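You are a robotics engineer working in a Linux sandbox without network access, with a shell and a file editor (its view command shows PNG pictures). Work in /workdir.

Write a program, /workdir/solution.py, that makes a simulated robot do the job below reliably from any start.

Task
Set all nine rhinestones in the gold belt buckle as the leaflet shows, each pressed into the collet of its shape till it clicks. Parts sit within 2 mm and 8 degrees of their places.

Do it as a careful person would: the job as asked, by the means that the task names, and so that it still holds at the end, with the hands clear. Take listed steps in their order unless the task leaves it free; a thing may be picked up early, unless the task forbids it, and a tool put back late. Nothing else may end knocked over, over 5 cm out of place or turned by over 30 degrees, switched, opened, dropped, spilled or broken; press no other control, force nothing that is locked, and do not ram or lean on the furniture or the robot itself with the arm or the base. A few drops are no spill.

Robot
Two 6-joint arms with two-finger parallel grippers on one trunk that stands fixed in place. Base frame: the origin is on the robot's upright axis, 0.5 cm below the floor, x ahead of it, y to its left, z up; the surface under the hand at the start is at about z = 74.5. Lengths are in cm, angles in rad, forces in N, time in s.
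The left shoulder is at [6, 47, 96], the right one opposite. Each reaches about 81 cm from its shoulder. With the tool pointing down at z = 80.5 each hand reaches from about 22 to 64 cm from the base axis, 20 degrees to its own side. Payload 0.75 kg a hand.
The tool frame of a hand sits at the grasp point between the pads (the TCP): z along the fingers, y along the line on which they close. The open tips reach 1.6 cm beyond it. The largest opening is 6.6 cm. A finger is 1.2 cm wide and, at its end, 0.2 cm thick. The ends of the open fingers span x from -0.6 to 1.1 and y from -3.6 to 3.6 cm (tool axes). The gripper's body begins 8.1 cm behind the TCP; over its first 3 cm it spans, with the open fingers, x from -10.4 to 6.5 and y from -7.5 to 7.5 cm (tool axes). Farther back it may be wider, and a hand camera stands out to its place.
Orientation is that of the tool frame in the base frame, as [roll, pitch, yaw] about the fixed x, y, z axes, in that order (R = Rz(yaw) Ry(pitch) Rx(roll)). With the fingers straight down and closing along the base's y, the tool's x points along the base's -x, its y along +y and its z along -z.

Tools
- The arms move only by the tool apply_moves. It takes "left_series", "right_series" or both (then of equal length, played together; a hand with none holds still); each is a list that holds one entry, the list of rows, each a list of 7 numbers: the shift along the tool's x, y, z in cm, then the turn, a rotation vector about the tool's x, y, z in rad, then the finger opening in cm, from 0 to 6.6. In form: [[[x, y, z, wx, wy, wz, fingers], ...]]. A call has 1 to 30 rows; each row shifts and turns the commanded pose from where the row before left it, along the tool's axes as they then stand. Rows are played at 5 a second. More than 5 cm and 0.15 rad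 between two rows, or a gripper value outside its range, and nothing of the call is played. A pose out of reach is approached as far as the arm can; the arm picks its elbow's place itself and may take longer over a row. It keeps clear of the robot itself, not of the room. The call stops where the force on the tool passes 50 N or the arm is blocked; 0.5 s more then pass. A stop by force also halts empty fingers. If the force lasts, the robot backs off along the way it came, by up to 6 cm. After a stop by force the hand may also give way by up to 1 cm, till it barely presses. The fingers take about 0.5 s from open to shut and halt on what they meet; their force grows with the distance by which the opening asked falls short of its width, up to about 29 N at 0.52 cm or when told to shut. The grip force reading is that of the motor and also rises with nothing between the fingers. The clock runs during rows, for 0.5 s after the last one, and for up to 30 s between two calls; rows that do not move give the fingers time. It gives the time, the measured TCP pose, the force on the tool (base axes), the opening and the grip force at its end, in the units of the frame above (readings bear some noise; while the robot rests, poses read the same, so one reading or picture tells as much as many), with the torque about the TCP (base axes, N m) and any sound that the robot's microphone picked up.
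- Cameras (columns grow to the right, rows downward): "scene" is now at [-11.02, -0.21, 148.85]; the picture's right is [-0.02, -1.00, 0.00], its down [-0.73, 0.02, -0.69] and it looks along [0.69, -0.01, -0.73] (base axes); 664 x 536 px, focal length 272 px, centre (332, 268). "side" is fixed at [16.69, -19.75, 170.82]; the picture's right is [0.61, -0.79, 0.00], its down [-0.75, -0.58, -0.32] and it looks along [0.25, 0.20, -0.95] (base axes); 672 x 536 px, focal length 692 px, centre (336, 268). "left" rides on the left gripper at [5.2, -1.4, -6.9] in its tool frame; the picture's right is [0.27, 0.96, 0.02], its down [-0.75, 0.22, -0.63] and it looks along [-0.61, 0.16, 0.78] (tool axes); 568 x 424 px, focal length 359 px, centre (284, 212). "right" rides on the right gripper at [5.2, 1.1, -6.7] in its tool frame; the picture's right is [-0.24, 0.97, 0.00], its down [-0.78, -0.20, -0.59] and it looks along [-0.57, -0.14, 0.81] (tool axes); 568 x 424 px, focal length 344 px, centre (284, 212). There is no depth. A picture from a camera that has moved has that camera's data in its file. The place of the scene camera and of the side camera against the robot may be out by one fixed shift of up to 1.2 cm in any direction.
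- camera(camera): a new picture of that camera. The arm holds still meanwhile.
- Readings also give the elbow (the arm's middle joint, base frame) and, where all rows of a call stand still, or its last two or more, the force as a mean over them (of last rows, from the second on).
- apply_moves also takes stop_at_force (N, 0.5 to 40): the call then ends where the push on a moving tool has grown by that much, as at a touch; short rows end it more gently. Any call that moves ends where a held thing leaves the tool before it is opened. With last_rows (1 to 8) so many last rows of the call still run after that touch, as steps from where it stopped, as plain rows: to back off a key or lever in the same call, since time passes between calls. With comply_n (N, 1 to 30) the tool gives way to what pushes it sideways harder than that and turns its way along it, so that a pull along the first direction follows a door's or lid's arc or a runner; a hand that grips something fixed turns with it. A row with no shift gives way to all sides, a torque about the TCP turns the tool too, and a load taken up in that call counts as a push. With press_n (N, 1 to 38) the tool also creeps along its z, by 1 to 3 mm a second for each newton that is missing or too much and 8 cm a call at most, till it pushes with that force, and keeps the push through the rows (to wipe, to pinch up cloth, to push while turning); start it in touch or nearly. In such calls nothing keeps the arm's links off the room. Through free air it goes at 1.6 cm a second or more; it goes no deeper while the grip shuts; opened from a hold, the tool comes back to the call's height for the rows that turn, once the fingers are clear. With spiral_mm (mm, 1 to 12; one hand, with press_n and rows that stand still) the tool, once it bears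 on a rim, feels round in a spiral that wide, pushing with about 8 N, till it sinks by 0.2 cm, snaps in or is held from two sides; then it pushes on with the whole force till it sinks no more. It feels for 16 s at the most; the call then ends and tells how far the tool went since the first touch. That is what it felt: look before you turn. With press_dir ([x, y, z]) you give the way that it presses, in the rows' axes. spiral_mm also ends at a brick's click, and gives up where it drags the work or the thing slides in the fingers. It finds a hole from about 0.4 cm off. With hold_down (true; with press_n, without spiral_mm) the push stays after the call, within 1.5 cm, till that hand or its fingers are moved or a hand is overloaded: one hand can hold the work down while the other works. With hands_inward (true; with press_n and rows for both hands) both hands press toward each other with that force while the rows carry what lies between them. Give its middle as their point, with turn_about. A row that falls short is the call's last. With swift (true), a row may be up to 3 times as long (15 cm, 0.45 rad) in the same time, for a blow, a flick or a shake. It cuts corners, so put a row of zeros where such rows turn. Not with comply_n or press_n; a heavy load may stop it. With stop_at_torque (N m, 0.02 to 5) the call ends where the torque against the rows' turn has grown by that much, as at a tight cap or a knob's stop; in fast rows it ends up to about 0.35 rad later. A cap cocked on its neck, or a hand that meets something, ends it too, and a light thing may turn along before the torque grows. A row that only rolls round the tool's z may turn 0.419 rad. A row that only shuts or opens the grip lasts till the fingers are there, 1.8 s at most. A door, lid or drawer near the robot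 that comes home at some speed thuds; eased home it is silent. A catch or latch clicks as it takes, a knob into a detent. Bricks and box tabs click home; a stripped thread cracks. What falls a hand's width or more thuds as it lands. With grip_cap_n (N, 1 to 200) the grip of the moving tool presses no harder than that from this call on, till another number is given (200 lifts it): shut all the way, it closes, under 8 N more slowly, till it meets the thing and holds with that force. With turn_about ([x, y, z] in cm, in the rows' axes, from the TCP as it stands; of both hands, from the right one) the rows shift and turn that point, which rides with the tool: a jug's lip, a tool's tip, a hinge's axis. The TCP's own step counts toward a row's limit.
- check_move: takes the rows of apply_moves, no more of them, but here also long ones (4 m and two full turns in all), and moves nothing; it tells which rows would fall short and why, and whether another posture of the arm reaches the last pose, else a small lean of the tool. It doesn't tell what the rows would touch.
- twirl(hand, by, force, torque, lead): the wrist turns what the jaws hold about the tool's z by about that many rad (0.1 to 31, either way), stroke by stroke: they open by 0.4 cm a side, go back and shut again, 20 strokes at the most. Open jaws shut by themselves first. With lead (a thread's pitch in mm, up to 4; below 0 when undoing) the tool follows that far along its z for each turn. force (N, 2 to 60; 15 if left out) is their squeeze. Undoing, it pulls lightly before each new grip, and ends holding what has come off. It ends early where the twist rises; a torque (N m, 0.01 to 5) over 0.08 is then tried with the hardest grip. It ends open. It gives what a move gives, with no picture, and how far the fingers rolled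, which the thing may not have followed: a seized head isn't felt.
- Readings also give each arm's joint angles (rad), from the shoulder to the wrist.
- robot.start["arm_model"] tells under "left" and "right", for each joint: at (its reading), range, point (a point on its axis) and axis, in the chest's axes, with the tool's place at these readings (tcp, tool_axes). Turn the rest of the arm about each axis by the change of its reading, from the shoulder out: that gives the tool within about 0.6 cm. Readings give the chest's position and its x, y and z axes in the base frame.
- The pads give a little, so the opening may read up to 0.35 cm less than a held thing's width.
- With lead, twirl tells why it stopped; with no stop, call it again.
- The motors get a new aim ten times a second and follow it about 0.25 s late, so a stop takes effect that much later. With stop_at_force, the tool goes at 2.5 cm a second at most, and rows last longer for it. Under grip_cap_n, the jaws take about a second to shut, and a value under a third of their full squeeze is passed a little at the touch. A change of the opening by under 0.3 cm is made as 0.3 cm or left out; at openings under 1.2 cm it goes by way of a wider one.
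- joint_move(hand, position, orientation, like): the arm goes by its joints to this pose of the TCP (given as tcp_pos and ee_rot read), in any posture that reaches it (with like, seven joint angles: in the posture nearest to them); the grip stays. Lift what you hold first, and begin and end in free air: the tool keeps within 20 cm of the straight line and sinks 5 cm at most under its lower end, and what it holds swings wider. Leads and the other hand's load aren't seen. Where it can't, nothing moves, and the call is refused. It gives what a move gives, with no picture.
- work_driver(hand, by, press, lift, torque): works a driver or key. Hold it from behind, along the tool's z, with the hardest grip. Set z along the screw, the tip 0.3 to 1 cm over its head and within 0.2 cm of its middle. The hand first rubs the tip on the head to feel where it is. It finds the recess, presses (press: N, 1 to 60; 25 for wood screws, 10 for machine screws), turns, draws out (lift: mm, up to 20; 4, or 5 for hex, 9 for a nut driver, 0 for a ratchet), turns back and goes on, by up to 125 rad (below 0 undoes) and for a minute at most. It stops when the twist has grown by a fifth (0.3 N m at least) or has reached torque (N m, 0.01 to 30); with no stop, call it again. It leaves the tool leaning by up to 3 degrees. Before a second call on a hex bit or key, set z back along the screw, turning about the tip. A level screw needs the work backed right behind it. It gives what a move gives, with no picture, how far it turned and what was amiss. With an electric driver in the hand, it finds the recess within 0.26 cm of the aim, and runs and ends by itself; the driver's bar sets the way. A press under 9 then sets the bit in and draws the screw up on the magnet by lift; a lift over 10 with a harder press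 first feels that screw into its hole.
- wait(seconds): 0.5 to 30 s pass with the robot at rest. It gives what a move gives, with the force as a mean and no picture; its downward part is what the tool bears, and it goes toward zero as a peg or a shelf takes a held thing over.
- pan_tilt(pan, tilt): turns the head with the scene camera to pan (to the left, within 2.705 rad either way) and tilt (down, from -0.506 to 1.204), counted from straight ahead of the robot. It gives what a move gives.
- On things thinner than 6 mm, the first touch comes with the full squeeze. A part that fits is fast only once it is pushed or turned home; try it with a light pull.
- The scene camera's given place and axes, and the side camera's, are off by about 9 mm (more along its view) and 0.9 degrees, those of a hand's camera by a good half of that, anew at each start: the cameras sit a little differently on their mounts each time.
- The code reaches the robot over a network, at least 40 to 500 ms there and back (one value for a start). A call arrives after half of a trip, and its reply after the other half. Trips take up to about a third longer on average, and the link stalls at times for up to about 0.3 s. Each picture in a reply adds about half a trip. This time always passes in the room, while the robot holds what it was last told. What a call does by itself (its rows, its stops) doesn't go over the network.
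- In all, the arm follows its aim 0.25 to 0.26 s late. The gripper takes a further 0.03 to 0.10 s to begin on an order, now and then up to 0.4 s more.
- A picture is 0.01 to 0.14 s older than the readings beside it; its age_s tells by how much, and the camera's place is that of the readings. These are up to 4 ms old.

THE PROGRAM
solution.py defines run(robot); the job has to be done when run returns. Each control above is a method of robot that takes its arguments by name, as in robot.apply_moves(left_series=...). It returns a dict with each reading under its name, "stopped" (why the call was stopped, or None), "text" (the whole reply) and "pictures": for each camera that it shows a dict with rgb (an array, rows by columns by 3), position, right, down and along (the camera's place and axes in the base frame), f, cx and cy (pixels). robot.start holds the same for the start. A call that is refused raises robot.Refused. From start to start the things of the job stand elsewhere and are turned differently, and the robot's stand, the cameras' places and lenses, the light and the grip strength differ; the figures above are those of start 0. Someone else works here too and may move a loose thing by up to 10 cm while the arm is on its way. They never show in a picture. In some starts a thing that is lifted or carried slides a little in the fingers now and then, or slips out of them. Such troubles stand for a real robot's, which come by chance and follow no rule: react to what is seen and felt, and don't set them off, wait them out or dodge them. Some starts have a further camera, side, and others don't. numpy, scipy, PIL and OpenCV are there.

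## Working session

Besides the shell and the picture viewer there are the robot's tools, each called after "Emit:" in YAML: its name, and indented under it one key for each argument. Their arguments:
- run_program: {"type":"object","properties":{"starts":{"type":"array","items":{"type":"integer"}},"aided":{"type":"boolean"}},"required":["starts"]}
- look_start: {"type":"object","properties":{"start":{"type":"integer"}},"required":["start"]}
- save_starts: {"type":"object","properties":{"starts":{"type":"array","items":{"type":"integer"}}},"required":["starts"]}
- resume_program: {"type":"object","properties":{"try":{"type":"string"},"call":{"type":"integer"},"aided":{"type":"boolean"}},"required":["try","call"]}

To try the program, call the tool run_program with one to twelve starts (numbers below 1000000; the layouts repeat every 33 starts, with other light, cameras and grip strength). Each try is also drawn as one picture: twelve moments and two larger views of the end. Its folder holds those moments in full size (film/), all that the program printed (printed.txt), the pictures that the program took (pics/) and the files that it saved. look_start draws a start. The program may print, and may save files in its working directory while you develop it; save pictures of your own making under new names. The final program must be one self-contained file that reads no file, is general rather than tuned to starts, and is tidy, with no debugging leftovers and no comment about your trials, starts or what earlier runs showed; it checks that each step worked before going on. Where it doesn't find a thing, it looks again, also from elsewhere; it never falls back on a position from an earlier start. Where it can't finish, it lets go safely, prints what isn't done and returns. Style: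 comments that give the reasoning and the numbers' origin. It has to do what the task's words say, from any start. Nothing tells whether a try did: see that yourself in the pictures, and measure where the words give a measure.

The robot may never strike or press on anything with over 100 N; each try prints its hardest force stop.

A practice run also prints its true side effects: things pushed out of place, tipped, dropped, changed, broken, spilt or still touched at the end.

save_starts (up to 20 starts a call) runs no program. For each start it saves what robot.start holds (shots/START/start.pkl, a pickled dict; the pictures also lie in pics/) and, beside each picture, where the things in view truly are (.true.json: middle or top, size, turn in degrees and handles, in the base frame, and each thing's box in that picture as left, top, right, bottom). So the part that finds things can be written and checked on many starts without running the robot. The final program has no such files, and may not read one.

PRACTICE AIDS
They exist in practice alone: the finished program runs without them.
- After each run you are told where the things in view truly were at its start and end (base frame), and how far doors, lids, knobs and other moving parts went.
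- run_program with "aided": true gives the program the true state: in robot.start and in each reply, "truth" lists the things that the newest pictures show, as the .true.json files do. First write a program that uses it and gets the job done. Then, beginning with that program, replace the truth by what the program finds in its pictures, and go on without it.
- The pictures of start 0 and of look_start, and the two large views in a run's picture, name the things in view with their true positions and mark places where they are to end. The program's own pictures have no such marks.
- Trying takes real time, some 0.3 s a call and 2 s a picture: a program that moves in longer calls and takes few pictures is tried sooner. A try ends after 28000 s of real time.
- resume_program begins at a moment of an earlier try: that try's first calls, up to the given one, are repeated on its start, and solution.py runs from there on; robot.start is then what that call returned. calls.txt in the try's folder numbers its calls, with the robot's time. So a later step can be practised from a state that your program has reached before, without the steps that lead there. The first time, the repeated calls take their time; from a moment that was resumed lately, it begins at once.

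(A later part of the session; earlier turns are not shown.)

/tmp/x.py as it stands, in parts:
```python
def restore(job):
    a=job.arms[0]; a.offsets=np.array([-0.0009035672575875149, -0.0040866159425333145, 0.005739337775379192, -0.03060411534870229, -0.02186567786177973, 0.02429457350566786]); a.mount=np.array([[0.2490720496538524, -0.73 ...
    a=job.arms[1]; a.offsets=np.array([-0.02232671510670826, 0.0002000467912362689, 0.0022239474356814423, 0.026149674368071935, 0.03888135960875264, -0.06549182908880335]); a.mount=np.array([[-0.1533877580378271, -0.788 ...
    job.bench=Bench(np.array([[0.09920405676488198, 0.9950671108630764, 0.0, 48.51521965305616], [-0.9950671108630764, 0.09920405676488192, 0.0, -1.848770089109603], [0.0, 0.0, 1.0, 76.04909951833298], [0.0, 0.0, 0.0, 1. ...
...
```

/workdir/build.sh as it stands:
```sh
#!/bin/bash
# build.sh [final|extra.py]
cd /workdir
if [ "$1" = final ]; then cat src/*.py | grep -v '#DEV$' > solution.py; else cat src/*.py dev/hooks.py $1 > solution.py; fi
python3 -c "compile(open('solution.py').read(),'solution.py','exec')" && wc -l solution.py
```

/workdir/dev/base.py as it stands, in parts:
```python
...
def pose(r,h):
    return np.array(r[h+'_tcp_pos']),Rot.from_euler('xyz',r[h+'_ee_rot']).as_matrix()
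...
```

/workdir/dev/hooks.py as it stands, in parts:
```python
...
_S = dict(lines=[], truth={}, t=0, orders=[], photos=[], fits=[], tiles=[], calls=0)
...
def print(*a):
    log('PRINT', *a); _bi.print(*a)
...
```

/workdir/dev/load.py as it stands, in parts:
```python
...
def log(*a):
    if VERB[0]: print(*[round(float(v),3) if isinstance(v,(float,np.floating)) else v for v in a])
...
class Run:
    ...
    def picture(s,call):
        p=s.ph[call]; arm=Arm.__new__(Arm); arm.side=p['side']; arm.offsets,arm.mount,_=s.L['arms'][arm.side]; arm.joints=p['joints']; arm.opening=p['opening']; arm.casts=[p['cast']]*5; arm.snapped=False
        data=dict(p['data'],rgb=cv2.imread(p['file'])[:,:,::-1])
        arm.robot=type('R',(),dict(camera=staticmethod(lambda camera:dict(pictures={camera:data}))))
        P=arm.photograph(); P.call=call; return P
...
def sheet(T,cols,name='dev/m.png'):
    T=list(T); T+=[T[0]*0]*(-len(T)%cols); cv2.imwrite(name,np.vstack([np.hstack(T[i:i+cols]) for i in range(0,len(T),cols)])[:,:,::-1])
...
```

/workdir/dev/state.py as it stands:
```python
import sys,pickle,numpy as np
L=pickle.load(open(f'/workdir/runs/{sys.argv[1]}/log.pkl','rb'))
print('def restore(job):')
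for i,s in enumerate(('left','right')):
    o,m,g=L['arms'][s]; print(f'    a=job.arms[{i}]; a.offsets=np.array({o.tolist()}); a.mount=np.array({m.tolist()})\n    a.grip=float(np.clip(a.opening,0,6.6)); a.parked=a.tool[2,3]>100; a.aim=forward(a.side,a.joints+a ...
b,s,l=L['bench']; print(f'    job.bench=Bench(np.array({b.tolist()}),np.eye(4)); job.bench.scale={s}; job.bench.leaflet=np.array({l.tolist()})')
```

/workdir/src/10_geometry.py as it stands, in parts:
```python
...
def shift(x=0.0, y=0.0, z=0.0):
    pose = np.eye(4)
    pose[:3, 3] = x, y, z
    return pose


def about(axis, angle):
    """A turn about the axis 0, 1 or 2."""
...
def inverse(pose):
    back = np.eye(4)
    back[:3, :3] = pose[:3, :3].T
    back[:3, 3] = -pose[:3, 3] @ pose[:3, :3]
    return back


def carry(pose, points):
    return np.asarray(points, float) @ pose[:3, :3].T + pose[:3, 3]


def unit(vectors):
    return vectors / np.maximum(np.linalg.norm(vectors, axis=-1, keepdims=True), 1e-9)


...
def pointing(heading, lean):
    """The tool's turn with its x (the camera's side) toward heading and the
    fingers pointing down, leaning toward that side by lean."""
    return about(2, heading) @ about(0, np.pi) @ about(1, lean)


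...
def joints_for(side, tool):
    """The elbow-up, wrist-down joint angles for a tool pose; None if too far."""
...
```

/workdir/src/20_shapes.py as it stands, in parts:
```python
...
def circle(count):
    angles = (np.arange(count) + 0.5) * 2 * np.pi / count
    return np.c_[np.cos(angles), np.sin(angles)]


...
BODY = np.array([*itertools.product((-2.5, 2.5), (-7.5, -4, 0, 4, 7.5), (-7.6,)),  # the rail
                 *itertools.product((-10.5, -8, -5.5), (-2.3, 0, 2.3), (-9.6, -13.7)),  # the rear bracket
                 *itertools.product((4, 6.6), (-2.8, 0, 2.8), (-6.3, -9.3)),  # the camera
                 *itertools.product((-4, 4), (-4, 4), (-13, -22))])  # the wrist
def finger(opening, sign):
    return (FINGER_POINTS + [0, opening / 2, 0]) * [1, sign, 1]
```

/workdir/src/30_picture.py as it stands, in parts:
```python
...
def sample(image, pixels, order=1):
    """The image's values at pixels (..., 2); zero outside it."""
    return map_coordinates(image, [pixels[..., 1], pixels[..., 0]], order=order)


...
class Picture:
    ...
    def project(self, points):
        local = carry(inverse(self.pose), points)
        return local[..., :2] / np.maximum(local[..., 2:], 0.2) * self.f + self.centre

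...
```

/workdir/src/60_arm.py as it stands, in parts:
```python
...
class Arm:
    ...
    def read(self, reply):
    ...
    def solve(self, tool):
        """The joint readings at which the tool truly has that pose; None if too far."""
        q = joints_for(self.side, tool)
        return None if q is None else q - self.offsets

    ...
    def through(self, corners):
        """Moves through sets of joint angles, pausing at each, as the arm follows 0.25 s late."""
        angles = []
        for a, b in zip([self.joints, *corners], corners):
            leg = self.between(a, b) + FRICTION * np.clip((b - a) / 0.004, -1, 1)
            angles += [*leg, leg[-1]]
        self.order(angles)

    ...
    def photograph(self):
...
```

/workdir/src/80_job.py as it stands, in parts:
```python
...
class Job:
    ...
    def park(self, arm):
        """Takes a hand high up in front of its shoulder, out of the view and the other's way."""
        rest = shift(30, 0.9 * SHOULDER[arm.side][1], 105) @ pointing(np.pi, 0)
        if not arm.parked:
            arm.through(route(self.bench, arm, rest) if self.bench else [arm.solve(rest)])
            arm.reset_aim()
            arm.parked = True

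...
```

```bash
cd /workdir && for r in runs/00[3-9]*; do echo $r $(ls $r/pics | wc -l); done; cat dev/a9.py | head -40; cat dev/a10.py | head -20; tail -30 runs/009_start6/solution.py | cut -c1-220
```

```text
runs/003_start1 32
runs/004_start6 10
runs/004_start9 10
runs/005_start6 186
runs/005_start9 178
runs/006_start6 8
runs/007_start6 72
runs/008_start9 8
runs/009_start6 8
import pickle
for f in ('10_geometry','30_picture','50_stonefit'): exec(open(f'src/{f}.py').read())
np.set_printoptions(precision=3,suppress=True,linewidth=200)
from types import SimpleNamespace as NS
KS=dict(red=NS(colour=(355,14,.36),saturation=(.64,2)),green=NS(colour=(145,45,.22),saturation=(.4,2)),purple=NS(colour=(270,28,.28),saturation=(.42,2)),pink=NS(colour=(335,24,.22),saturation=(.33,.66)))
CAL=pickle.load(open('dev/cal.pkl','rb')); tiles={k:[] for k in KS}
for run,size in (('005_start6',16.2),('005_start9',16.5)):
    for r in pickle.load(open(f'runs/{run}/log.pkl','rb')):
        if 'rhine' not in r.get('tag',''): continue
        h=r['hand']; x,mt,mR=CAL[run,h]; d=r['pictures'][h]; P=Picture(d,colour_cast(d['rgb']))
        T=shift(*r['p']);T[:3,:3]=r['R']; M=shift(*mt);M[:3,:3]=mR; P.pose=forward(h,joints_for(h,T)+x[:6])@M
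        for t in r['truth']:
            if 'rhine' not in t['name'] or np.linalg.norm(t['centre']-P.pose[:3,3])>19: continue
            k=t['name'].split()[1]; uv=P.project(t['centre'])
            if not (190<uv[0]<380 and 50<uv[1]<300): continue
            w=int(P.pixels_per_cm(t['centre'])*(2.2 if k=='red' else 1.7))
            A=np.array([[2*w/190,0,uv[0]-w],[0,2*w/190,uv[1]-w]])
            im=cv2.warpAffine(np.asarray(d['rgb']),A,(190,190),flags=cv2.INTER_CUBIC|cv2.WARP_INVERSE_MAP)
            tiles[k].append(im)
rows=[]
for k,v in tiles.items():
    print(k,len(v)); idx=np.linspace(0,len(v)-1,8).astype(int); rows.append(np.hstack([v[i] for i in idx]))
    if k=='pink': idx=np.linspace(1,len(v)-2,8).astype(int); rows.append(np.hstack([v[i] for i in idx]))
cv2.imwrite('dev/m.png',np.vstack(rows)[:,:,::-1])
import pickle
exec(open('src/10_geometry.py').read())
np.set_printoptions(precision=2,suppress=True,linewidth=200)
def jac(h,q):
    T=forward(h,q); J=np.zeros((6,6))
    for i in range(6):
        d=np.zeros(6); d[i]=1e-5; U=forward(h,q+d)
        J[:3,i]=(U[:3,3]-T[:3,3])/1e-5/100; J[3:,i]=Rotation.from_matrix(U[:3,:3]@T[:3,:3].T).as_rotvec()/1e-5
    return J
L=pickle.load(open('runs/009_start6/log.pkl','rb'))
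X=[];Y=[]
for i,r in enumerate(L):
    tau=-jac(r['h'],r['q']).T@np.r_[r['F'],r['M']]
    if r['tag'][0] in 'dj' or r['tag']=='up': X.append(r['qc']-r['q']);Y.append(tau)
    if r['tag'][0]!='j' and (r['tag']!='down' or i%2==0) and r['tag']!='up': print(r['tag'],r['p'],r['cp']-r['p'],((r['qc']-r['q'])*1000).round().astype(int),r['F'].round().astype(int))
X=np.array(X);Y=np.array(Y)
for j in range(6): k=np.polyfit(X[:,j],Y[:,j],1); print(j,k,np.corrcoef(X[:,j],Y[:,j])[0,1])
for tag in('press','touch','sync'): print([r for r in L if r['tag']==tag][-1]['text'][:420]); print()
    rows=[]
    for q in qs: rows+=A.rows(*fk(A.h,q),A.g,step=4.9)
    return note(A,A.robot.apply_moves(**{A.h+'_series':[rows]},**kw),tag)
def main(robot):
    arms={h:Arm(robot,h) for h in SIDE}
    for h,A in arms.items(): A.go([30,42*SIDE[h],105])
    b=find(robot.start['truth'],'buckle')[0]; print(b)
    c=np.array(b['centre']); h='left' if c[1]>0 else 'right'; A=arms[h]
    R=toolR(0,.6); p=c+[0,0,5]; print(h,ik(h,p,R)); jgo(A,p,R,0.0)
    LOG.clear()
    for k in range(40):
        l=play(A,[ik(h,p-[0,0,.3*k],R)]*3,'down')
        if l['F'][2]>30 or l['stopped']: break
    q0=l['qc']
    for j in range(6):
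        for d in (.015,.03,0,-.015,-.03,0):
            e=np.zeros(6); e[j]=d*(.4 if j in(1,2) else 1); play(A,[q0+e]*3,f'j{j}')
    for k in range(k,-1,-2): play(A,[ik(h,p-[0,0,.3*k],R)]*3,'up')
    def still(n,tag,**kw): return note(A,robot.apply_moves(**{h+'_series':[[[0,0,0,0,0,0,0.]]*n]},**kw),tag)
    def sync(tag):
        r=robot.joint_move(hand=h,position=[float(v) for v in p],orientation=[float(v) for v in Rot.from_matrix(R).as_euler('xyz')],like=A.r[h+'_joint angles']); A.cp,A.cR=p.copy(),R.copy(); note(A,r,tag); still(3,'still
        play(A,[ik(h,p+[0,0,2],R)]*3,'up2'); play(A,[ik(h,p,R)]*3,'back')
    sync('sync')
    dn=[float(v) for v in R.T@[0,0,-1]]
    for f in (10,30):
        play(A,[ik(h,p-[0,0,2.5],R)]*3,'near')
        still(15,'press',press_n=f,press_dir=dn); still(3,'still')
        play(A,[ik(h,p,R)]*3,'raised'); sync('sync')
    play(A,[ik(h,p-[0,0,.3*k],R) for k in range(28)],'touch',stop_at_force=10); still(3,'still')
    A.go(A.cp+[0,0,3],tail=2); LOG.pop(); note(A,A.r,'raised'); sync('sync')
```

```bash
cd /workdir && sed -n 48,62p runs/010_start6/calls.txt | cut -c1-120; python3 dev/state.py 010_start6 > /tmp/x.py; cat >> /tmp/x.py <<'E'
def work(job):
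    restore(job); L,R=job.arms
    for a in job.arms: a.parked=False; job.park(a)
    L.grip=2.2
    T=shift(36,0,92)@pointing(np.radians(120),-.3); L.through([L.solve(T)]); q=L.solve(T)
    for pt,dist in (([0,0,-1.5],14),([0,0,-7],24)):
        p=carry(T,pt); ray=R.mount[:3,:3]@unit(np.array([0,-.2,1.]))
        best=None
        for h,l in itertools.product(np.arange(0,6.3,.1),np.arange(-1.3,1.3,.05)):
            t=shift(*p)@pointing(h,l)@shift(*-(R.mount[:3,3]+dist*ray)); s=R.solve(t)
            if s is not None and s[1]<1.1 and s[2]>.5 and s[2]<2.9 and s[4]>.2 and s[4]<2.1 and abs(s[5])<2.9 and abs(s[3])<2.5:
                c=abs((t[:3,:3]@ray)@T[:3,2])+.02*np.abs(s[3:]).sum()
                if best is None or c<best[0]: best=(c,s)
        log(best); R.through([best[1]])
        for a in np.arange(-2.75,2.8,np.pi/4 if dist==14 else np.pi/2):
            q[5]=a; L.through([q]); P=R.photograph(); _S['photos'][-1]['other']=(L.tool,L.opening)
        R.parked=False; job.park(R)
Job.work=work
E
./build.sh /tmp/x.py; cat > /tmp/chk.py <<'E'
exec(open('dev/load.py').read())
Rn=Run('010_start6'); m=Rn.L['arms']['right'][1]
T=shift(36,0,92)@pointing(np.radians(120),-.3); print(joints_for('left',T))
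for pt,dist in (([0,0,-1.5],14),([0,0,-7],24)):
    p=carry(T,pt); ray=m[:3,:3]@unit(np.array([0,-.2,1.])); best=None
    for h,l in itertools.product(np.arange(0,6.3,.1),np.arange(-1.3,1.3,.05)):
        t=shift(*p)@pointing(h,l)@shift(*-(m[:3,3]+dist*ray)); s=joints_for('right',t)
        if s is not None and s[1]<1.1 and s[2]>.5 and s[2]<2.9 and s[4]>.2 and s[4]<2.1 and abs(s[5])<2.9 and abs(s[3])<2.5:
            c=abs((t[:3,:3]@ray)@T[:3,2])+.02*np.abs(s[3:]).sum()
            if best is None or c<best[0]: best=(c,s,t)
    A=carry(best[2],np.r_[BODY,finger(6.6,1),finger(6.6,-1)])
    print(best[:2],min(np.linalg.norm(carry(T@about(2,a),np.r_[BODY,finger(2.2,1),finger(2.2,-1)])[:,None]-A,axis=2).min() for a in np.arange(0,6.3,.1)))
E
python3 /tmp/chk.py
```

```text
48 153.9 s apply_moves
49 156.1 s apply_moves
50 156.3 s camera
51 163.2 s apply_moves
52 163.5 s camera
53 169.0 s apply_moves
54 169.3 s camera
55 174.4 s apply_moves
56 174.7 s camera
57 180.7 s apply_moves
58 180.9 s camera
59 184.9 s apply_moves
60 185.2 s camera
61 189.8 s apply_moves
62 190.0 s camera
1279 solution.py
[-0.997  0.551  1.267 -0.017  1.024  0.057]
(np.float64(0.07018419948068197), array([ 0.77 ,  0.234,  1.871,  1.144,  0.578, -1.546])) 0.4591648710927476
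(np.float64(0.04686202565685445), array([ 1.026, -0.258,  2.243,  0.126,  0.209, -0.142])) 3.6064183816066158
```

```bash
cd /workdir && sed -i 's/(\[0,0,-1.5\],14),(\[0,0,-7\],24)/([0,0,-1.0],18),([0,0,-6],25)/; s/dist==14/dist==18/' /tmp/x.py /tmp/chk.py && python3 /tmp/chk.py && ./build.sh /tmp/x.py
```

```text
[-0.997  0.551  1.267 -0.017  1.024  0.057]
(np.float64(0.0731461107932309), array([ 0.611,  0.302,  1.708,  0.973,  0.976, -1.66 ])) 3.1590597785499623
(np.float64(0.054601812359890554), array([ 0.888, -0.269,  2.282,  0.85 ,  0.293, -0.988])) 4.976972713090643
1279 solution.py
```

Emit:
resume_program:
  try: "010_start6"
  call: 56

```text
start 6: the program ran to its end; ended at 274 s after 42 calls; force stops 0; side effects: none; picture: runs/015_start6/film.png
truly, at the start (base frame, cm): oblong red rhinestone middle [38.9, -11.8, 74.1], turned 120.0 degrees; square green rhinestone middle [39.6, -1.1, 74.1], turned -134.0 degrees; square green rhinestone middle [46.0, 24.7, 74.1], turned 33.0 degrees; pointed purple rhinestone middle [35.5, -6.2, 74.1], turned -13.0 degrees; pointed purple rhinestone middle [34.0, 3.6, 74.1], turned -20.0 degrees; round pink rhinestone middle [58.8, -8.9, 74.1], turned 1.0 degrees; round pink rhinestone middle [50.3, -16.7, 75.0], turned 101.0 degrees; round pink rhinestone middle [37.7, 6.8, 74.1], turned 9.0 degrees; round pink rhinestone middle [57.1, 6.3, 74.1], turned -98.0 degrees; stone board middle [46.5, 16.7, 73.9], turned -87.0 degrees; gold belt buckle middle [48.8, -1.3, 76.2], turned -84.0 degrees; stone board middle [50.0, -21.6, 73.9], turned -85.0 degrees; leaflet middle [71.3, 4.5, 86.4], turned -78.0 degrees; red barrel bead middle [46.2, -36.6, 75.5], turned -34.0 degrees; gold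 spacer bead middle [43.5, -40.6, 74.8], turned -34.0 degrees; faceted pink bead middle [40.9, -44.5, 75.2], turned -34.0 degrees
truly, at the end (base frame, cm): oblong red rhinestone middle [38.9, -11.8, 74.1], turned 120.0 degrees; square green rhinestone middle [39.6, -1.1, 74.1], turned -134.0 degrees; square green rhinestone middle [46.0, 24.7, 74.1], turned 33.0 degrees; pointed purple rhinestone middle [35.5, -6.2, 74.1], turned -13.0 degrees; pointed purple rhinestone middle [34.0, 3.6, 74.1], turned -20.0 degrees; round pink rhinestone middle [58.8, -8.9, 74.1], turned 1.0 degrees; round pink rhinestone middle [50.3, -16.7, 75.0], turned 101.0 degrees; round pink rhinestone middle [37.7, 6.8, 74.1], turned 9.0 degrees; round pink rhinestone middle [57.1, 6.3, 74.1], turned -98.0 degrees; gold belt buckle middle [48.8, -1.3, 76.2], turned -84.0 degrees; stone board middle [46.5, 16.7, 73.9], turned -87.0 degrees; stone board middle [50.0, -21.6, 73.9], turned -85.0 degrees; faceted pink bead middle [40.9, -44.5, 75.2], turned -34.0 degrees; gold spacer bead middle [43.5, -40.6, 74.8], turned -34.0 degrees; round cream bead middle [45.0, -47.3, 75.1], turned -34.0 degrees; red barrel bead middle [46.2, -36.6, 75.5], turned -34.0 degrees
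```

```bash
cd /workdir && cat > dev/t5.py <<'E'
exec(open('dev/load.py').read())
R=Run('015_start6'); T=[]
for i,(c,p) in enumerate(R.ph.items()):
    P=R.picture(c); tool,op=p['other']; N=450; w=75 if i<8 else 165
    uv=P.project(carry(tool,[0,0,-2 if i<8 else -8])); sc=N/2/w
    im=cv2.warpAffine((255*(P.rgb.clip(0,255)/255)**.5).astype(np.uint8),np.array([[1/sc,0,uv[0]-w],[0,1/sc,uv[1]-w]]),(N,N),flags=cv2.INTER_CUBIC|cv2.WARP_INVERSE_MAP)
    for pts,col in ((finger(op,1),(255,0,0)),(finger(op,-1),(0,255,0)),(BODY,(0,255,255))):
        for q in (P.project(carry(tool,pts))-uv+w)*sc: cv2.circle(im,(int(q[0]),int(q[1])),2,col,-1)
    e=carry(inverse(tool),P.pose[:3,3]); cv2.putText(im,'%.0f'%np.degrees(np.arctan2(e[1],e[0])),(5,20),0,.7,(255,255,0),2)
    T.append(im)
sheet(T,4)
E
rm dev/m.png; python3 dev/t5.py
```

```text
(no output)
```

View /workdir/dev/m.png

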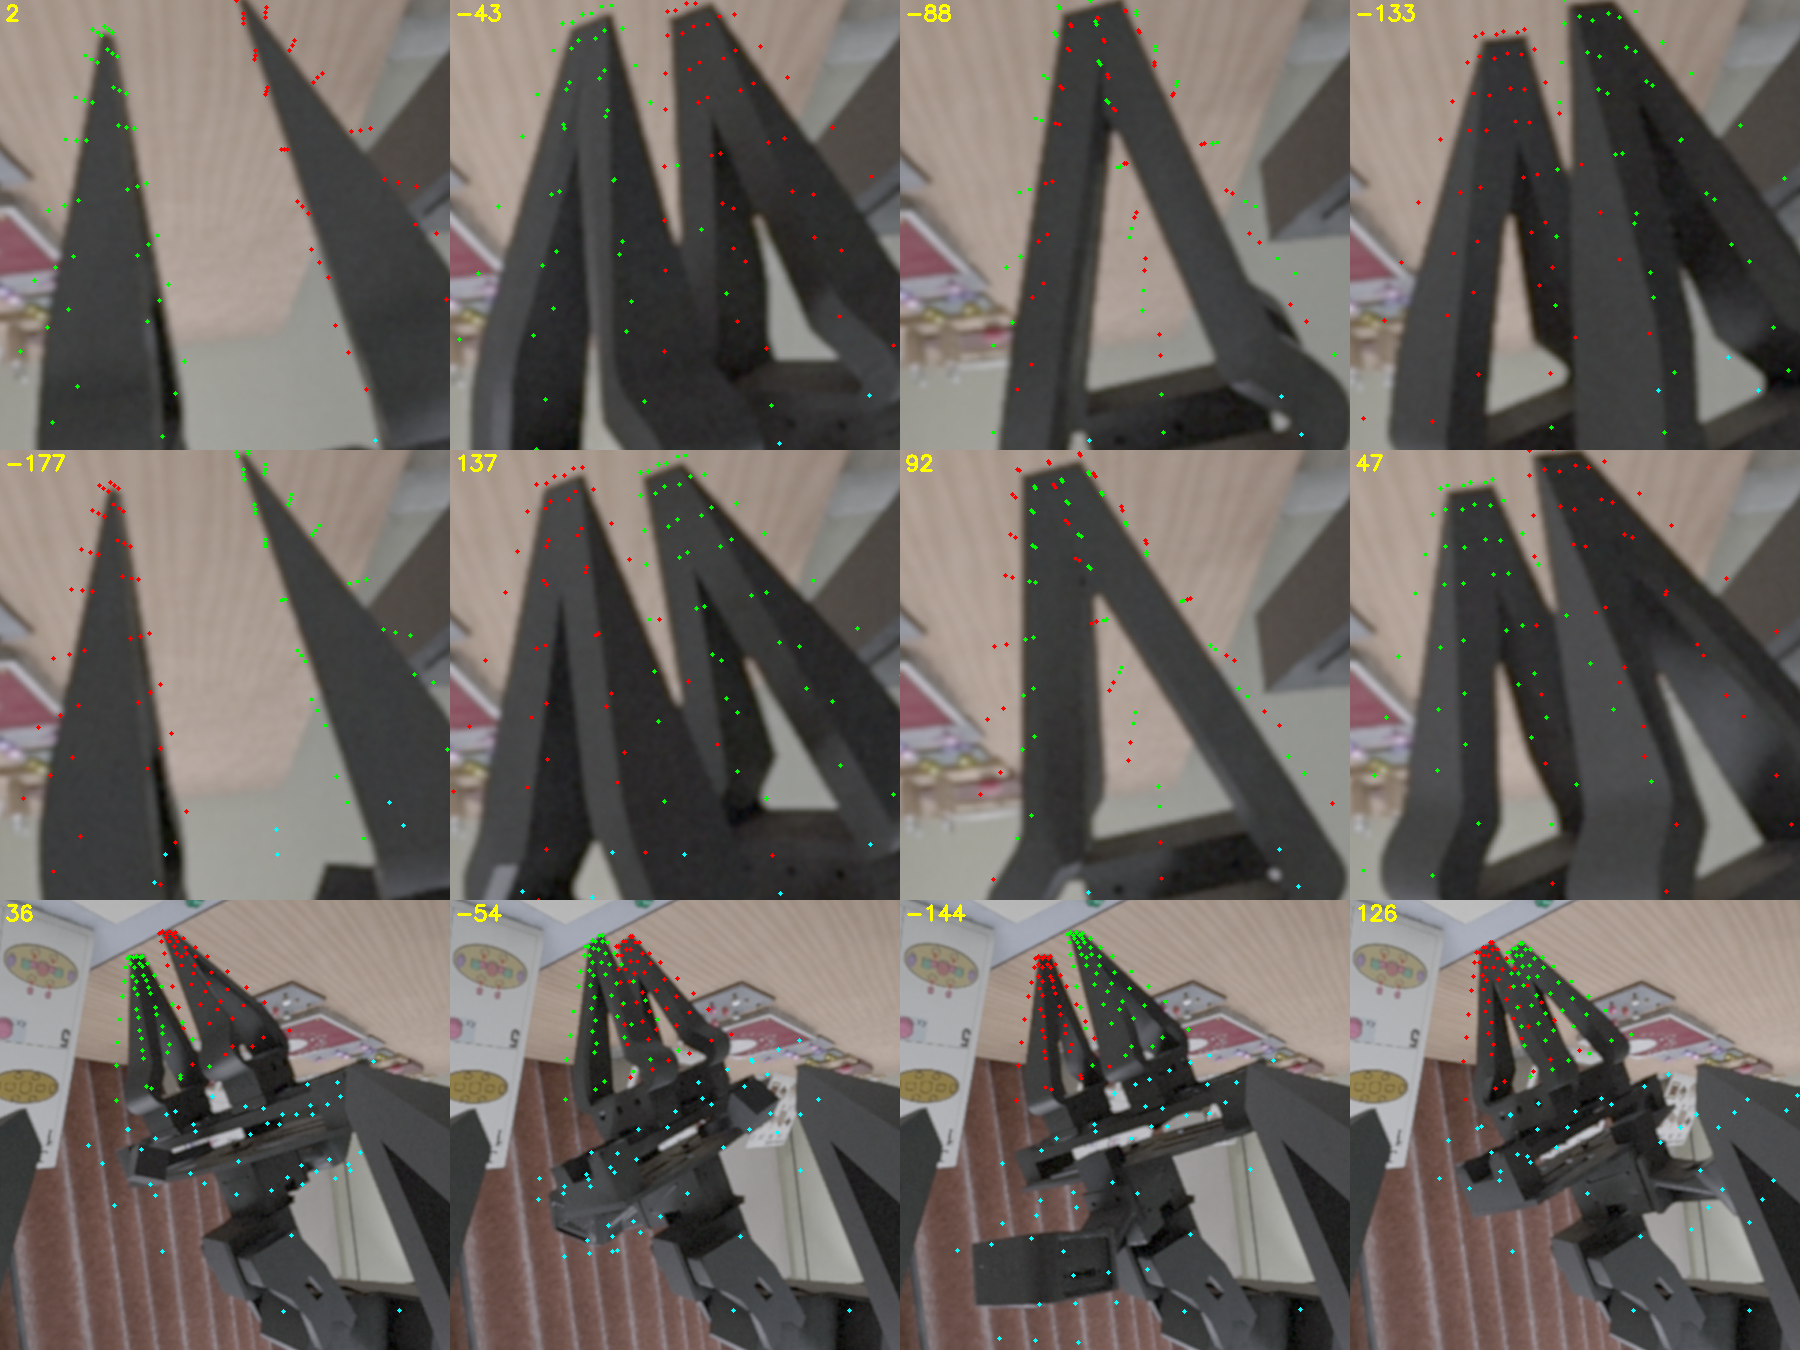

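```bash
cd /workdir && cat > dev/t6.py <<'E'
exec(open('dev/load.py').read())
R=Run('015_start6'); V=[]
for i,(c,p) in enumerate(R.ph.items()):
    if i<8: V.append((R.picture(c),*p['other']))
R2=Run('010_start6')
for f in [f for f in R2.fits if f['tag'] in('before',)][:8]+[f for f in R2.fits if f['tag']=='measure'][:3]:
    c=f['sights'][0][0]; P=R2.picture(c); V.append((P,P.tool,R2.ph[c]['opening']))
def pts(x,op,s):
    z,a,b,c,d,A,B,C,D=x[:9]
    return np.array([(xx,s*(op/2+yy),z) for xx in(a,b) for yy in(c,d)]+[(xx,s*(op/2+yy),-4.5) for xx in(A,B) for yy in(C,D)])
x=np.r_[1.5,-.15,.85,0,.2,-2.6,2.3,.5,2.6,np.zeros(2*len(V))]
def edges(x,reach):
    E=[]
    for k,(P,T,op) in enumerate(V):
        g=np.log(P.value+15)
        for s in(1,-1):
            uv=P.project(carry(T,pts(x,op,s)))+x[9+2*k:11+2*k]; h=cv2.convexHull(uv.astype(np.float32),returnPoints=False)[:,0]
            oth=cv2.convexHull((P.project(carry(T,pts(x,op,-s)))+x[9+2*k:11+2*k]).astype(np.float32))
            for i,j in zip(h,np.roll(h,-1)):
                if i>3 and j>3: continue
                n=unit(uv[j]-uv[i])[::-1]*[1,-1]
                for t in np.linspace(0,1,14 if (i>3 or j>3) else 5)[1:-1]:
                    q=uv[i]*(1-t)+uv[j]*t
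                    if cv2.pointPolygonTest(oth,tuple(q),True)>-4 or not(12<q[0]<555 and 12<q[1]<410): continue
                    o=np.arange(-reach-1,reach+1.01,.1); v=sample(g,q+n*o[:,None]); d=v[20:]-v[:-20]
                    if d.max()>.2: E.append((k,s,i,j,q+n*o[10:-10][d.argmax()]))
    return E
def res(x,E):
    UV={(k,s):P.project(carry(T,pts(x,op,s)))+x[9+2*k:11+2*k] for k,(P,T,op) in enumerate(V) for s in(1,-1)}
    return np.r_[[(q-UV[k,s][i])@(unit(UV[k,s][j]-UV[k,s][i])[::-1]*[1,-1]) for k,s,i,j,q in E],x[9:]*.3]
for reach in(10,6,3,2):
    E=edges(x,reach); r=least_squares(res,x,args=(E,),loss='soft_l1',f_scale=.5); x=r.x; print(len(E),np.median(abs(r.fun)),x[:9])
print(x[9:].reshape(-1,2).round(1).tolist())
E
python3 dev/t6.py
```

```text
837 0.3927382283479627 [ 1.6   -0.171  0.784  0.012  0.132 -2.383  2.062  0.619  2.805]
843 0.4045562687717605 [ 1.613 -0.171  0.78   0.014  0.13  -2.398  2.059  0.627  2.806]
833 0.3933386379563937 [ 1.619 -0.17   0.782  0.014  0.131 -2.382  2.056  0.621  2.813]
829 0.38643069424842474 [ 1.61  -0.175  0.776  0.014  0.134 -2.378  2.05   0.616  2.807]
[[0.7, 3.0], [0.9, 3.1], [0.5, 3.0], [1.2, 3.1], [1.1, 3.3], [0.4, 3.3], [0.6, 2.8], [0.1, 3.0], [-1.2, -0.5], [0.7, -1.4], [0.7, -1.7], [0.5, -1.7], [-1.0, -0.7], [-0.8, -0.6], [-1.1, -0.4], [-1.1, -0.4], [-1.7, -0.5], [-1.4, -0.4], [0.9, -1.4]]
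```

```bash
cd /workdir && awk 'NR>105' runs/010_start6/log.txt | grep -E "fit_buckle|held |moved in|lowered|TRUE|gripped|before" | cut -c1-150 | head -90; cat dev/t4.py
```

```text
[91] before oblong red [ 38.51 -12.12  74.  ] tilt 0.0 misfit 0.11 | err [-0.39 -0.32 -0.1 ] -0.2 true tilt 0
[96] gripped 1.99 2.078 [0.054 0.023 0.013]
[97] gripped oblong red [ 38.54 -12.12  73.99] tilt 0.1 misfit 0.101 | err [-0.36 -0.32 -0.11] -1.2 true tilt 0
[102] held oblong red [48.58 -1.82 77.82] tilt 0.8 misfit 0.076 | err [-0.32 -0.52 -0.08] -1.2 true tilt 1
[102]   moved in hand [ 0.002 -0.005 -0.008  0.006 -0.008 -0.002]
[102] fit_buckle 78 0.148 [ 0.011 -0.016 -0.029  0.    -0.005 -0.003]
[104] lowered [0.023 0.036 0.158] [-4.14 -5.83  2.13]
[106]   TRUE [0.3  0.56 0.27] yaw 1.5 tilt 1 [76.2, 77.5]
[111]   TRUE [0.2  0.56 0.17] yaw 1.5 tilt 1 [76.2, 77.5]
[115]   TRUE [0.3  0.56 0.27] yaw 1.5 tilt 0 [76.2, 77.5]
[132]   TRUE [0.3  0.56 0.07] yaw 0.5 tilt 0 [76.1, 77.3]
[148] before square green [39.41 -1.54 73.97] tilt 0.0 misfit 0.351 | err [-0.19 -0.44 -0.13] -0.3 true tilt 0
[150] gripped 1.62 1.698 [-0.034  0.022 -0.022]
[151] gripped square green [39.41 -1.53 73.96] tilt 0.3 misfit 0.743 | err [-0.19 -0.43 -0.14] -0.9 true tilt 0
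[157] held square green [48.2   1.7  77.61] tilt 0.4 misfit 0.071 | err [-0.2  -0.5  -0.09] -1.0 true tilt 1
[157]   moved in hand [-0.    -0.068 -0.029 -0.006 -0.002  0.004]
[157] fit_buckle 52 0.199 [-0.05   0.066 -0.012  0.001  0.001  0.005]
[164] lowered [ 0.07  -0.115  0.289] [-5.63  5.05  3.91]
[166]   TRUE [0.19 0.5  0.15] yaw 1.0 tilt 2 [76.2, 77.5]
[168] held square green [48.2   1.67 77.52] tilt 1.7 misfit 0.164 | err [-0.2  -0.53  0.02] -1.0 true tilt 1
[168]   moved in hand [ 0.    -0.041 -0.037 -0.028 -0.    -0.003]
[168] fit_buckle 58 0.136 [-0.036 -0.02   0.012  0.     0.003  0.   ]
[176] lowered [ 0.003 -0.054  0.335] [-5.52  5.42  3.54]
[178]   TRUE [0.16 0.52 0.22] yaw 0.3 tilt 2 [76.2, 77.5]
[180] held square green [48.04  1.68 77.52] tilt 0.4 misfit 0.082 | err [-0.16 -0.52  0.12] -0.8 true tilt 2
[180]   moved in hand [ 0.028 -0.027 -0.029 -0.01   0.004 -0.005]
[180] fit_buckle 54 0.132 [-0.059 -0.005 -0.006  0.001  0.002  0.002]
[187] lowered [ 0.181 -0.132  0.32 ] [-5.78  5.57  3.63]
[189]   TRUE [0.35 0.39 0.24] yaw 1.2 tilt 2 [76.2, 77.5]
[191] held square green [48.17  1.74 77.55] tilt 0.3 misfit 0.307 | err [-0.13 -0.56  0.05] -1.4 true tilt 2
[191]   moved in hand [ 0.016 -0.023 -0.023 -0.013 -0.005 -0.   ]
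[191] fit_buckle 58 0.217 [-0.054 -0.024  0.009  0.     0.004 -0.005]
[200] lowered [ 0.201 -0.176  0.307] [-3.82  3.39  3.13]
[202]   TRUE [0.15 0.4  0.22] yaw 0.6 tilt 3 [76.2, 77.5]
[206]   TRUE [0.25 0.4  0.22] yaw 1.6 tilt 0 [76.2, 77.5]
[220]   TRUE [0.25 0.5  0.22] yaw -1.4 tilt 0 [76.2, 77.5]
[227] before square green [46.12 24.25 74.04] tilt 0.0 misfit 0.276 | err [ 0.12 -0.45 -0.06] -1.3 true tilt 0
[231] gripped 1.6 1.698 [0.07  0.021 0.017]
[232] gripped square green [46.11 24.24 74.05] tilt 0.0 misfit 0.355 | err [ 0.11 -0.46 -0.05] -0.7 true tilt 0
[237] held square green [48.97 -5.44 77.7 ] tilt 0.5 misfit 0.153 | err [-0.23 -0.54 -0.1 ] -0.5 true tilt 0
[237]   moved in hand [-0.005 -0.011  0.02   0.003 -0.001 -0.004]
[242] lowered [ 0.058 -0.11   0.133] [-6.62  6.06  2.82]
[244]   TRUE [0.34 0.45 0.24] yaw 0.3 tilt 1 [76.3, 77.5]
[249]   TRUE [0.34 0.45 0.24] yaw 0.3 tilt 1 [76.2, 77.5]
[253]   TRUE [0.34 0.45 0.24] yaw 1.3 tilt 0 [76.2, 77.5]
[267]   TRUE [0.34 0.55 0.04] yaw 1.3 tilt 0 [76.1, 77.3]
[283] before pointed purple [35.28 -6.58 73.97] tilt 0.0 misfit 0.079 | err [-0.22 -0.38 -0.13] -1.0 true tilt 0
[285] gripped 1.2 1.288 [-0.054  0.021 -0.004]
[286] gripped pointed purple [35.22 -6.56 73.97] tilt 0.1 misfit 0.39 | err [-0.28 -0.36 -0.13] -0.8 true tilt 0
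[292] held pointed purple [47.82  4.65 77.73] tilt 1.1 misfit 1.143 | err [-0.18 -0.55  0.03] -3.6 true tilt 1
[292]   moved in hand [ 0.021 -0.02  -0.003  0.008 -0.02  -0.01 ]
[292] fit_buckle 58 0.188 [-0.028  0.058  0.008  0.     0.002  0.008]
[299] lowered [ 0.125 -0.141  0.398] [-6.51  6.95  4.58]
[301]   TRUE [0.33 0.4  0.22] yaw 3.8 tilt 1 [76.3, 77.6]
[303] held pointed purple [47.78  4.72 77.68] tilt 0.3 misfit 0.053 | err [-0.22 -0.48  0.08] -4.5 true tilt 1
[303]   moved in hand [-0.027  0.026 -0.018  0.002 -0.002 -0.008]
[303] fit_buckle 60 0.176 [-0.024  0.023  0.007  0.001  0.003 -0.007]
[312] lowered [ 0.073 -0.123  0.359] [-6.97  7.15  3.87]
[314]   TRUE [0.17 0.4  0.21] yaw 4.7 tilt 1 [76.3, 77.6]
[316] held pointed purple [47.89  4.68 77.6 ] tilt 1.1 misfit 0.197 | err [-0.21 -0.52  0.1 ] -5.6 true tilt 1
[316]   moved in hand [ 0.004 -0.026 -0.005  0.01  -0.017 -0.015]
[316] fit_buckle 58 0.187 [-0.054  0.037 -0.005 -0.     0.001  0.001]
[321] lowered [ 0.091 -0.14   0.4  ] [-4.84  4.4   4.31]
[323]   TRUE [0.31 0.37 0.34] yaw 5.3 tilt 2 [76.3, 77.6]
[325] held pointed purple [47.91  4.69 77.67] tilt 0.8 misfit 0.134 | err [-0.19 -0.51  0.17] -5.4 true tilt 1
[325]   moved in hand [ 0.009 -0.007 -0.     0.011 -0.009 -0.006]
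[325] fit_buckle 52 0.251 [-0.025  0.051  0.004 -0.     0.001  0.002]
[327] lowered [ 0.076 -0.151  0.418] [-7.44  7.95  4.52]
[329]   TRUE [0.2  0.4  0.33] yaw 5.2 tilt 3 [76.3, 77.6]
[333]   TRUE [0.2  0.4  0.23] yaw 1.2 tilt 0 [76.2, 77.5]
[346]   TRUE [0.3  0.4  0.03] yaw 1.2 tilt 0 [76.1, 77.3]
[360] before pointed purple [33.87  3.22 74.02] tilt 10.5 misfit 0.765 | err [-0.13 -0.38 -0.08] -0.5 true tilt 0
[365] gripped 1.2 1.288 [0.128 0.116 0.009]
[366] gripped pointed purple [34.04  3.38 74.01] tilt 10.5 misfit 0.751 | err [-0.16 -0.32 -0.09] -1.3 true tilt 1
[372] held pointed purple [49.22 -8.35 77.7 ] tilt 0.9 misfit 1.132 | err [-0.28 -0.55 -0.1 ] -0.3 true tilt 11
[372]   moved in hand [-0.007  0.001 -0.012  0.005  0.009  0.034]
[372] fit_buckle 70 0.168 [ 0.089  0.015 -0.024 -0.001 -0.007 -0.013]
[379] lowered [0.01  0.068 0.18 ] [-4.13 -3.77  2.23]
[381]   TRUE [0.3  0.56 0.22] yaw 0.1 tilt 8 [76.2, 77.6]
[386]   TRUE [0.3  0.56 0.22] yaw 0.1 tilt 9 [76.2, 77.6]
[390]   TRUE [0.3  0.56 0.22] yaw 1.1 tilt 0 [76.2, 77.5]
[403]   TRUE [0.3  0.56 0.02] yaw 1.1 tilt 0 [76.1, 77.3]
[424] before round pink [58.47 -9.51 74.02] tilt 0.0 misfit 0.173 | err [-0.33 -0.61 -0.08] 2.8 true tilt 0
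[428] gripped 1.29 1.364 [ 0.002 -0.016  0.061]
[429] gripped round pink [58.43 -9.52 74.02] tilt 0.0 misfit 0.147 | err [-0.37 -0.62 -0.08] 1.7 true tilt 1
[434] held round pink [45.03 -0.15 77.66] tilt 0.9 misfit 0.236 | err [-0.27 -0.45 -0.04] 1.8 true tilt 1
[434]   moved in hand [-0.004  0.006 -0.006  0.005  0.01  -0.001]
[438] lowered [0.041 0.088 0.144] [-3.48 -5.76  2.59]
[440]   TRUE [0.3  0.58 0.14] yaw -1.7 tilt 1 [76.2, 77.5]
[445]   TRUE [0.1  0.38 0.04] yaw -1.7 tilt 0 [76.1, 77.3]
exec(open('dev/load.py').read())
R=Run(sys.argv[1]); T=[]; last=-99
for f in R.fits:
    c=f['sights'][0][0]
    if f['tag']=='gripped': last=0
    if f['tag']!='held' or last: continue
    last=1; P=R.picture(c); pts,n,o=wall_edges(P,R.buckle,R.scale,5); im=gam(P); im[cv2.morphologyEx(P.fingers,cv2.MORPH_GRADIENT,np.ones((2,2)))>0]=(0,0,255)
    uv=P.project(carry(R.buckle,pts)); uv+=n*(o-(uv*n).sum(1))[:,None]
    for q in uv: cv2.circle(im,tuple(int(v*16) for v in q),14,(255,0,0),-1,cv2.LINE_AA,4)
    cv2.putText(im,f'{c} n={len(pts)}',(5,410),0,.6,(0,255,0),1); T.append(im)
sheet(T[:9],3)
```

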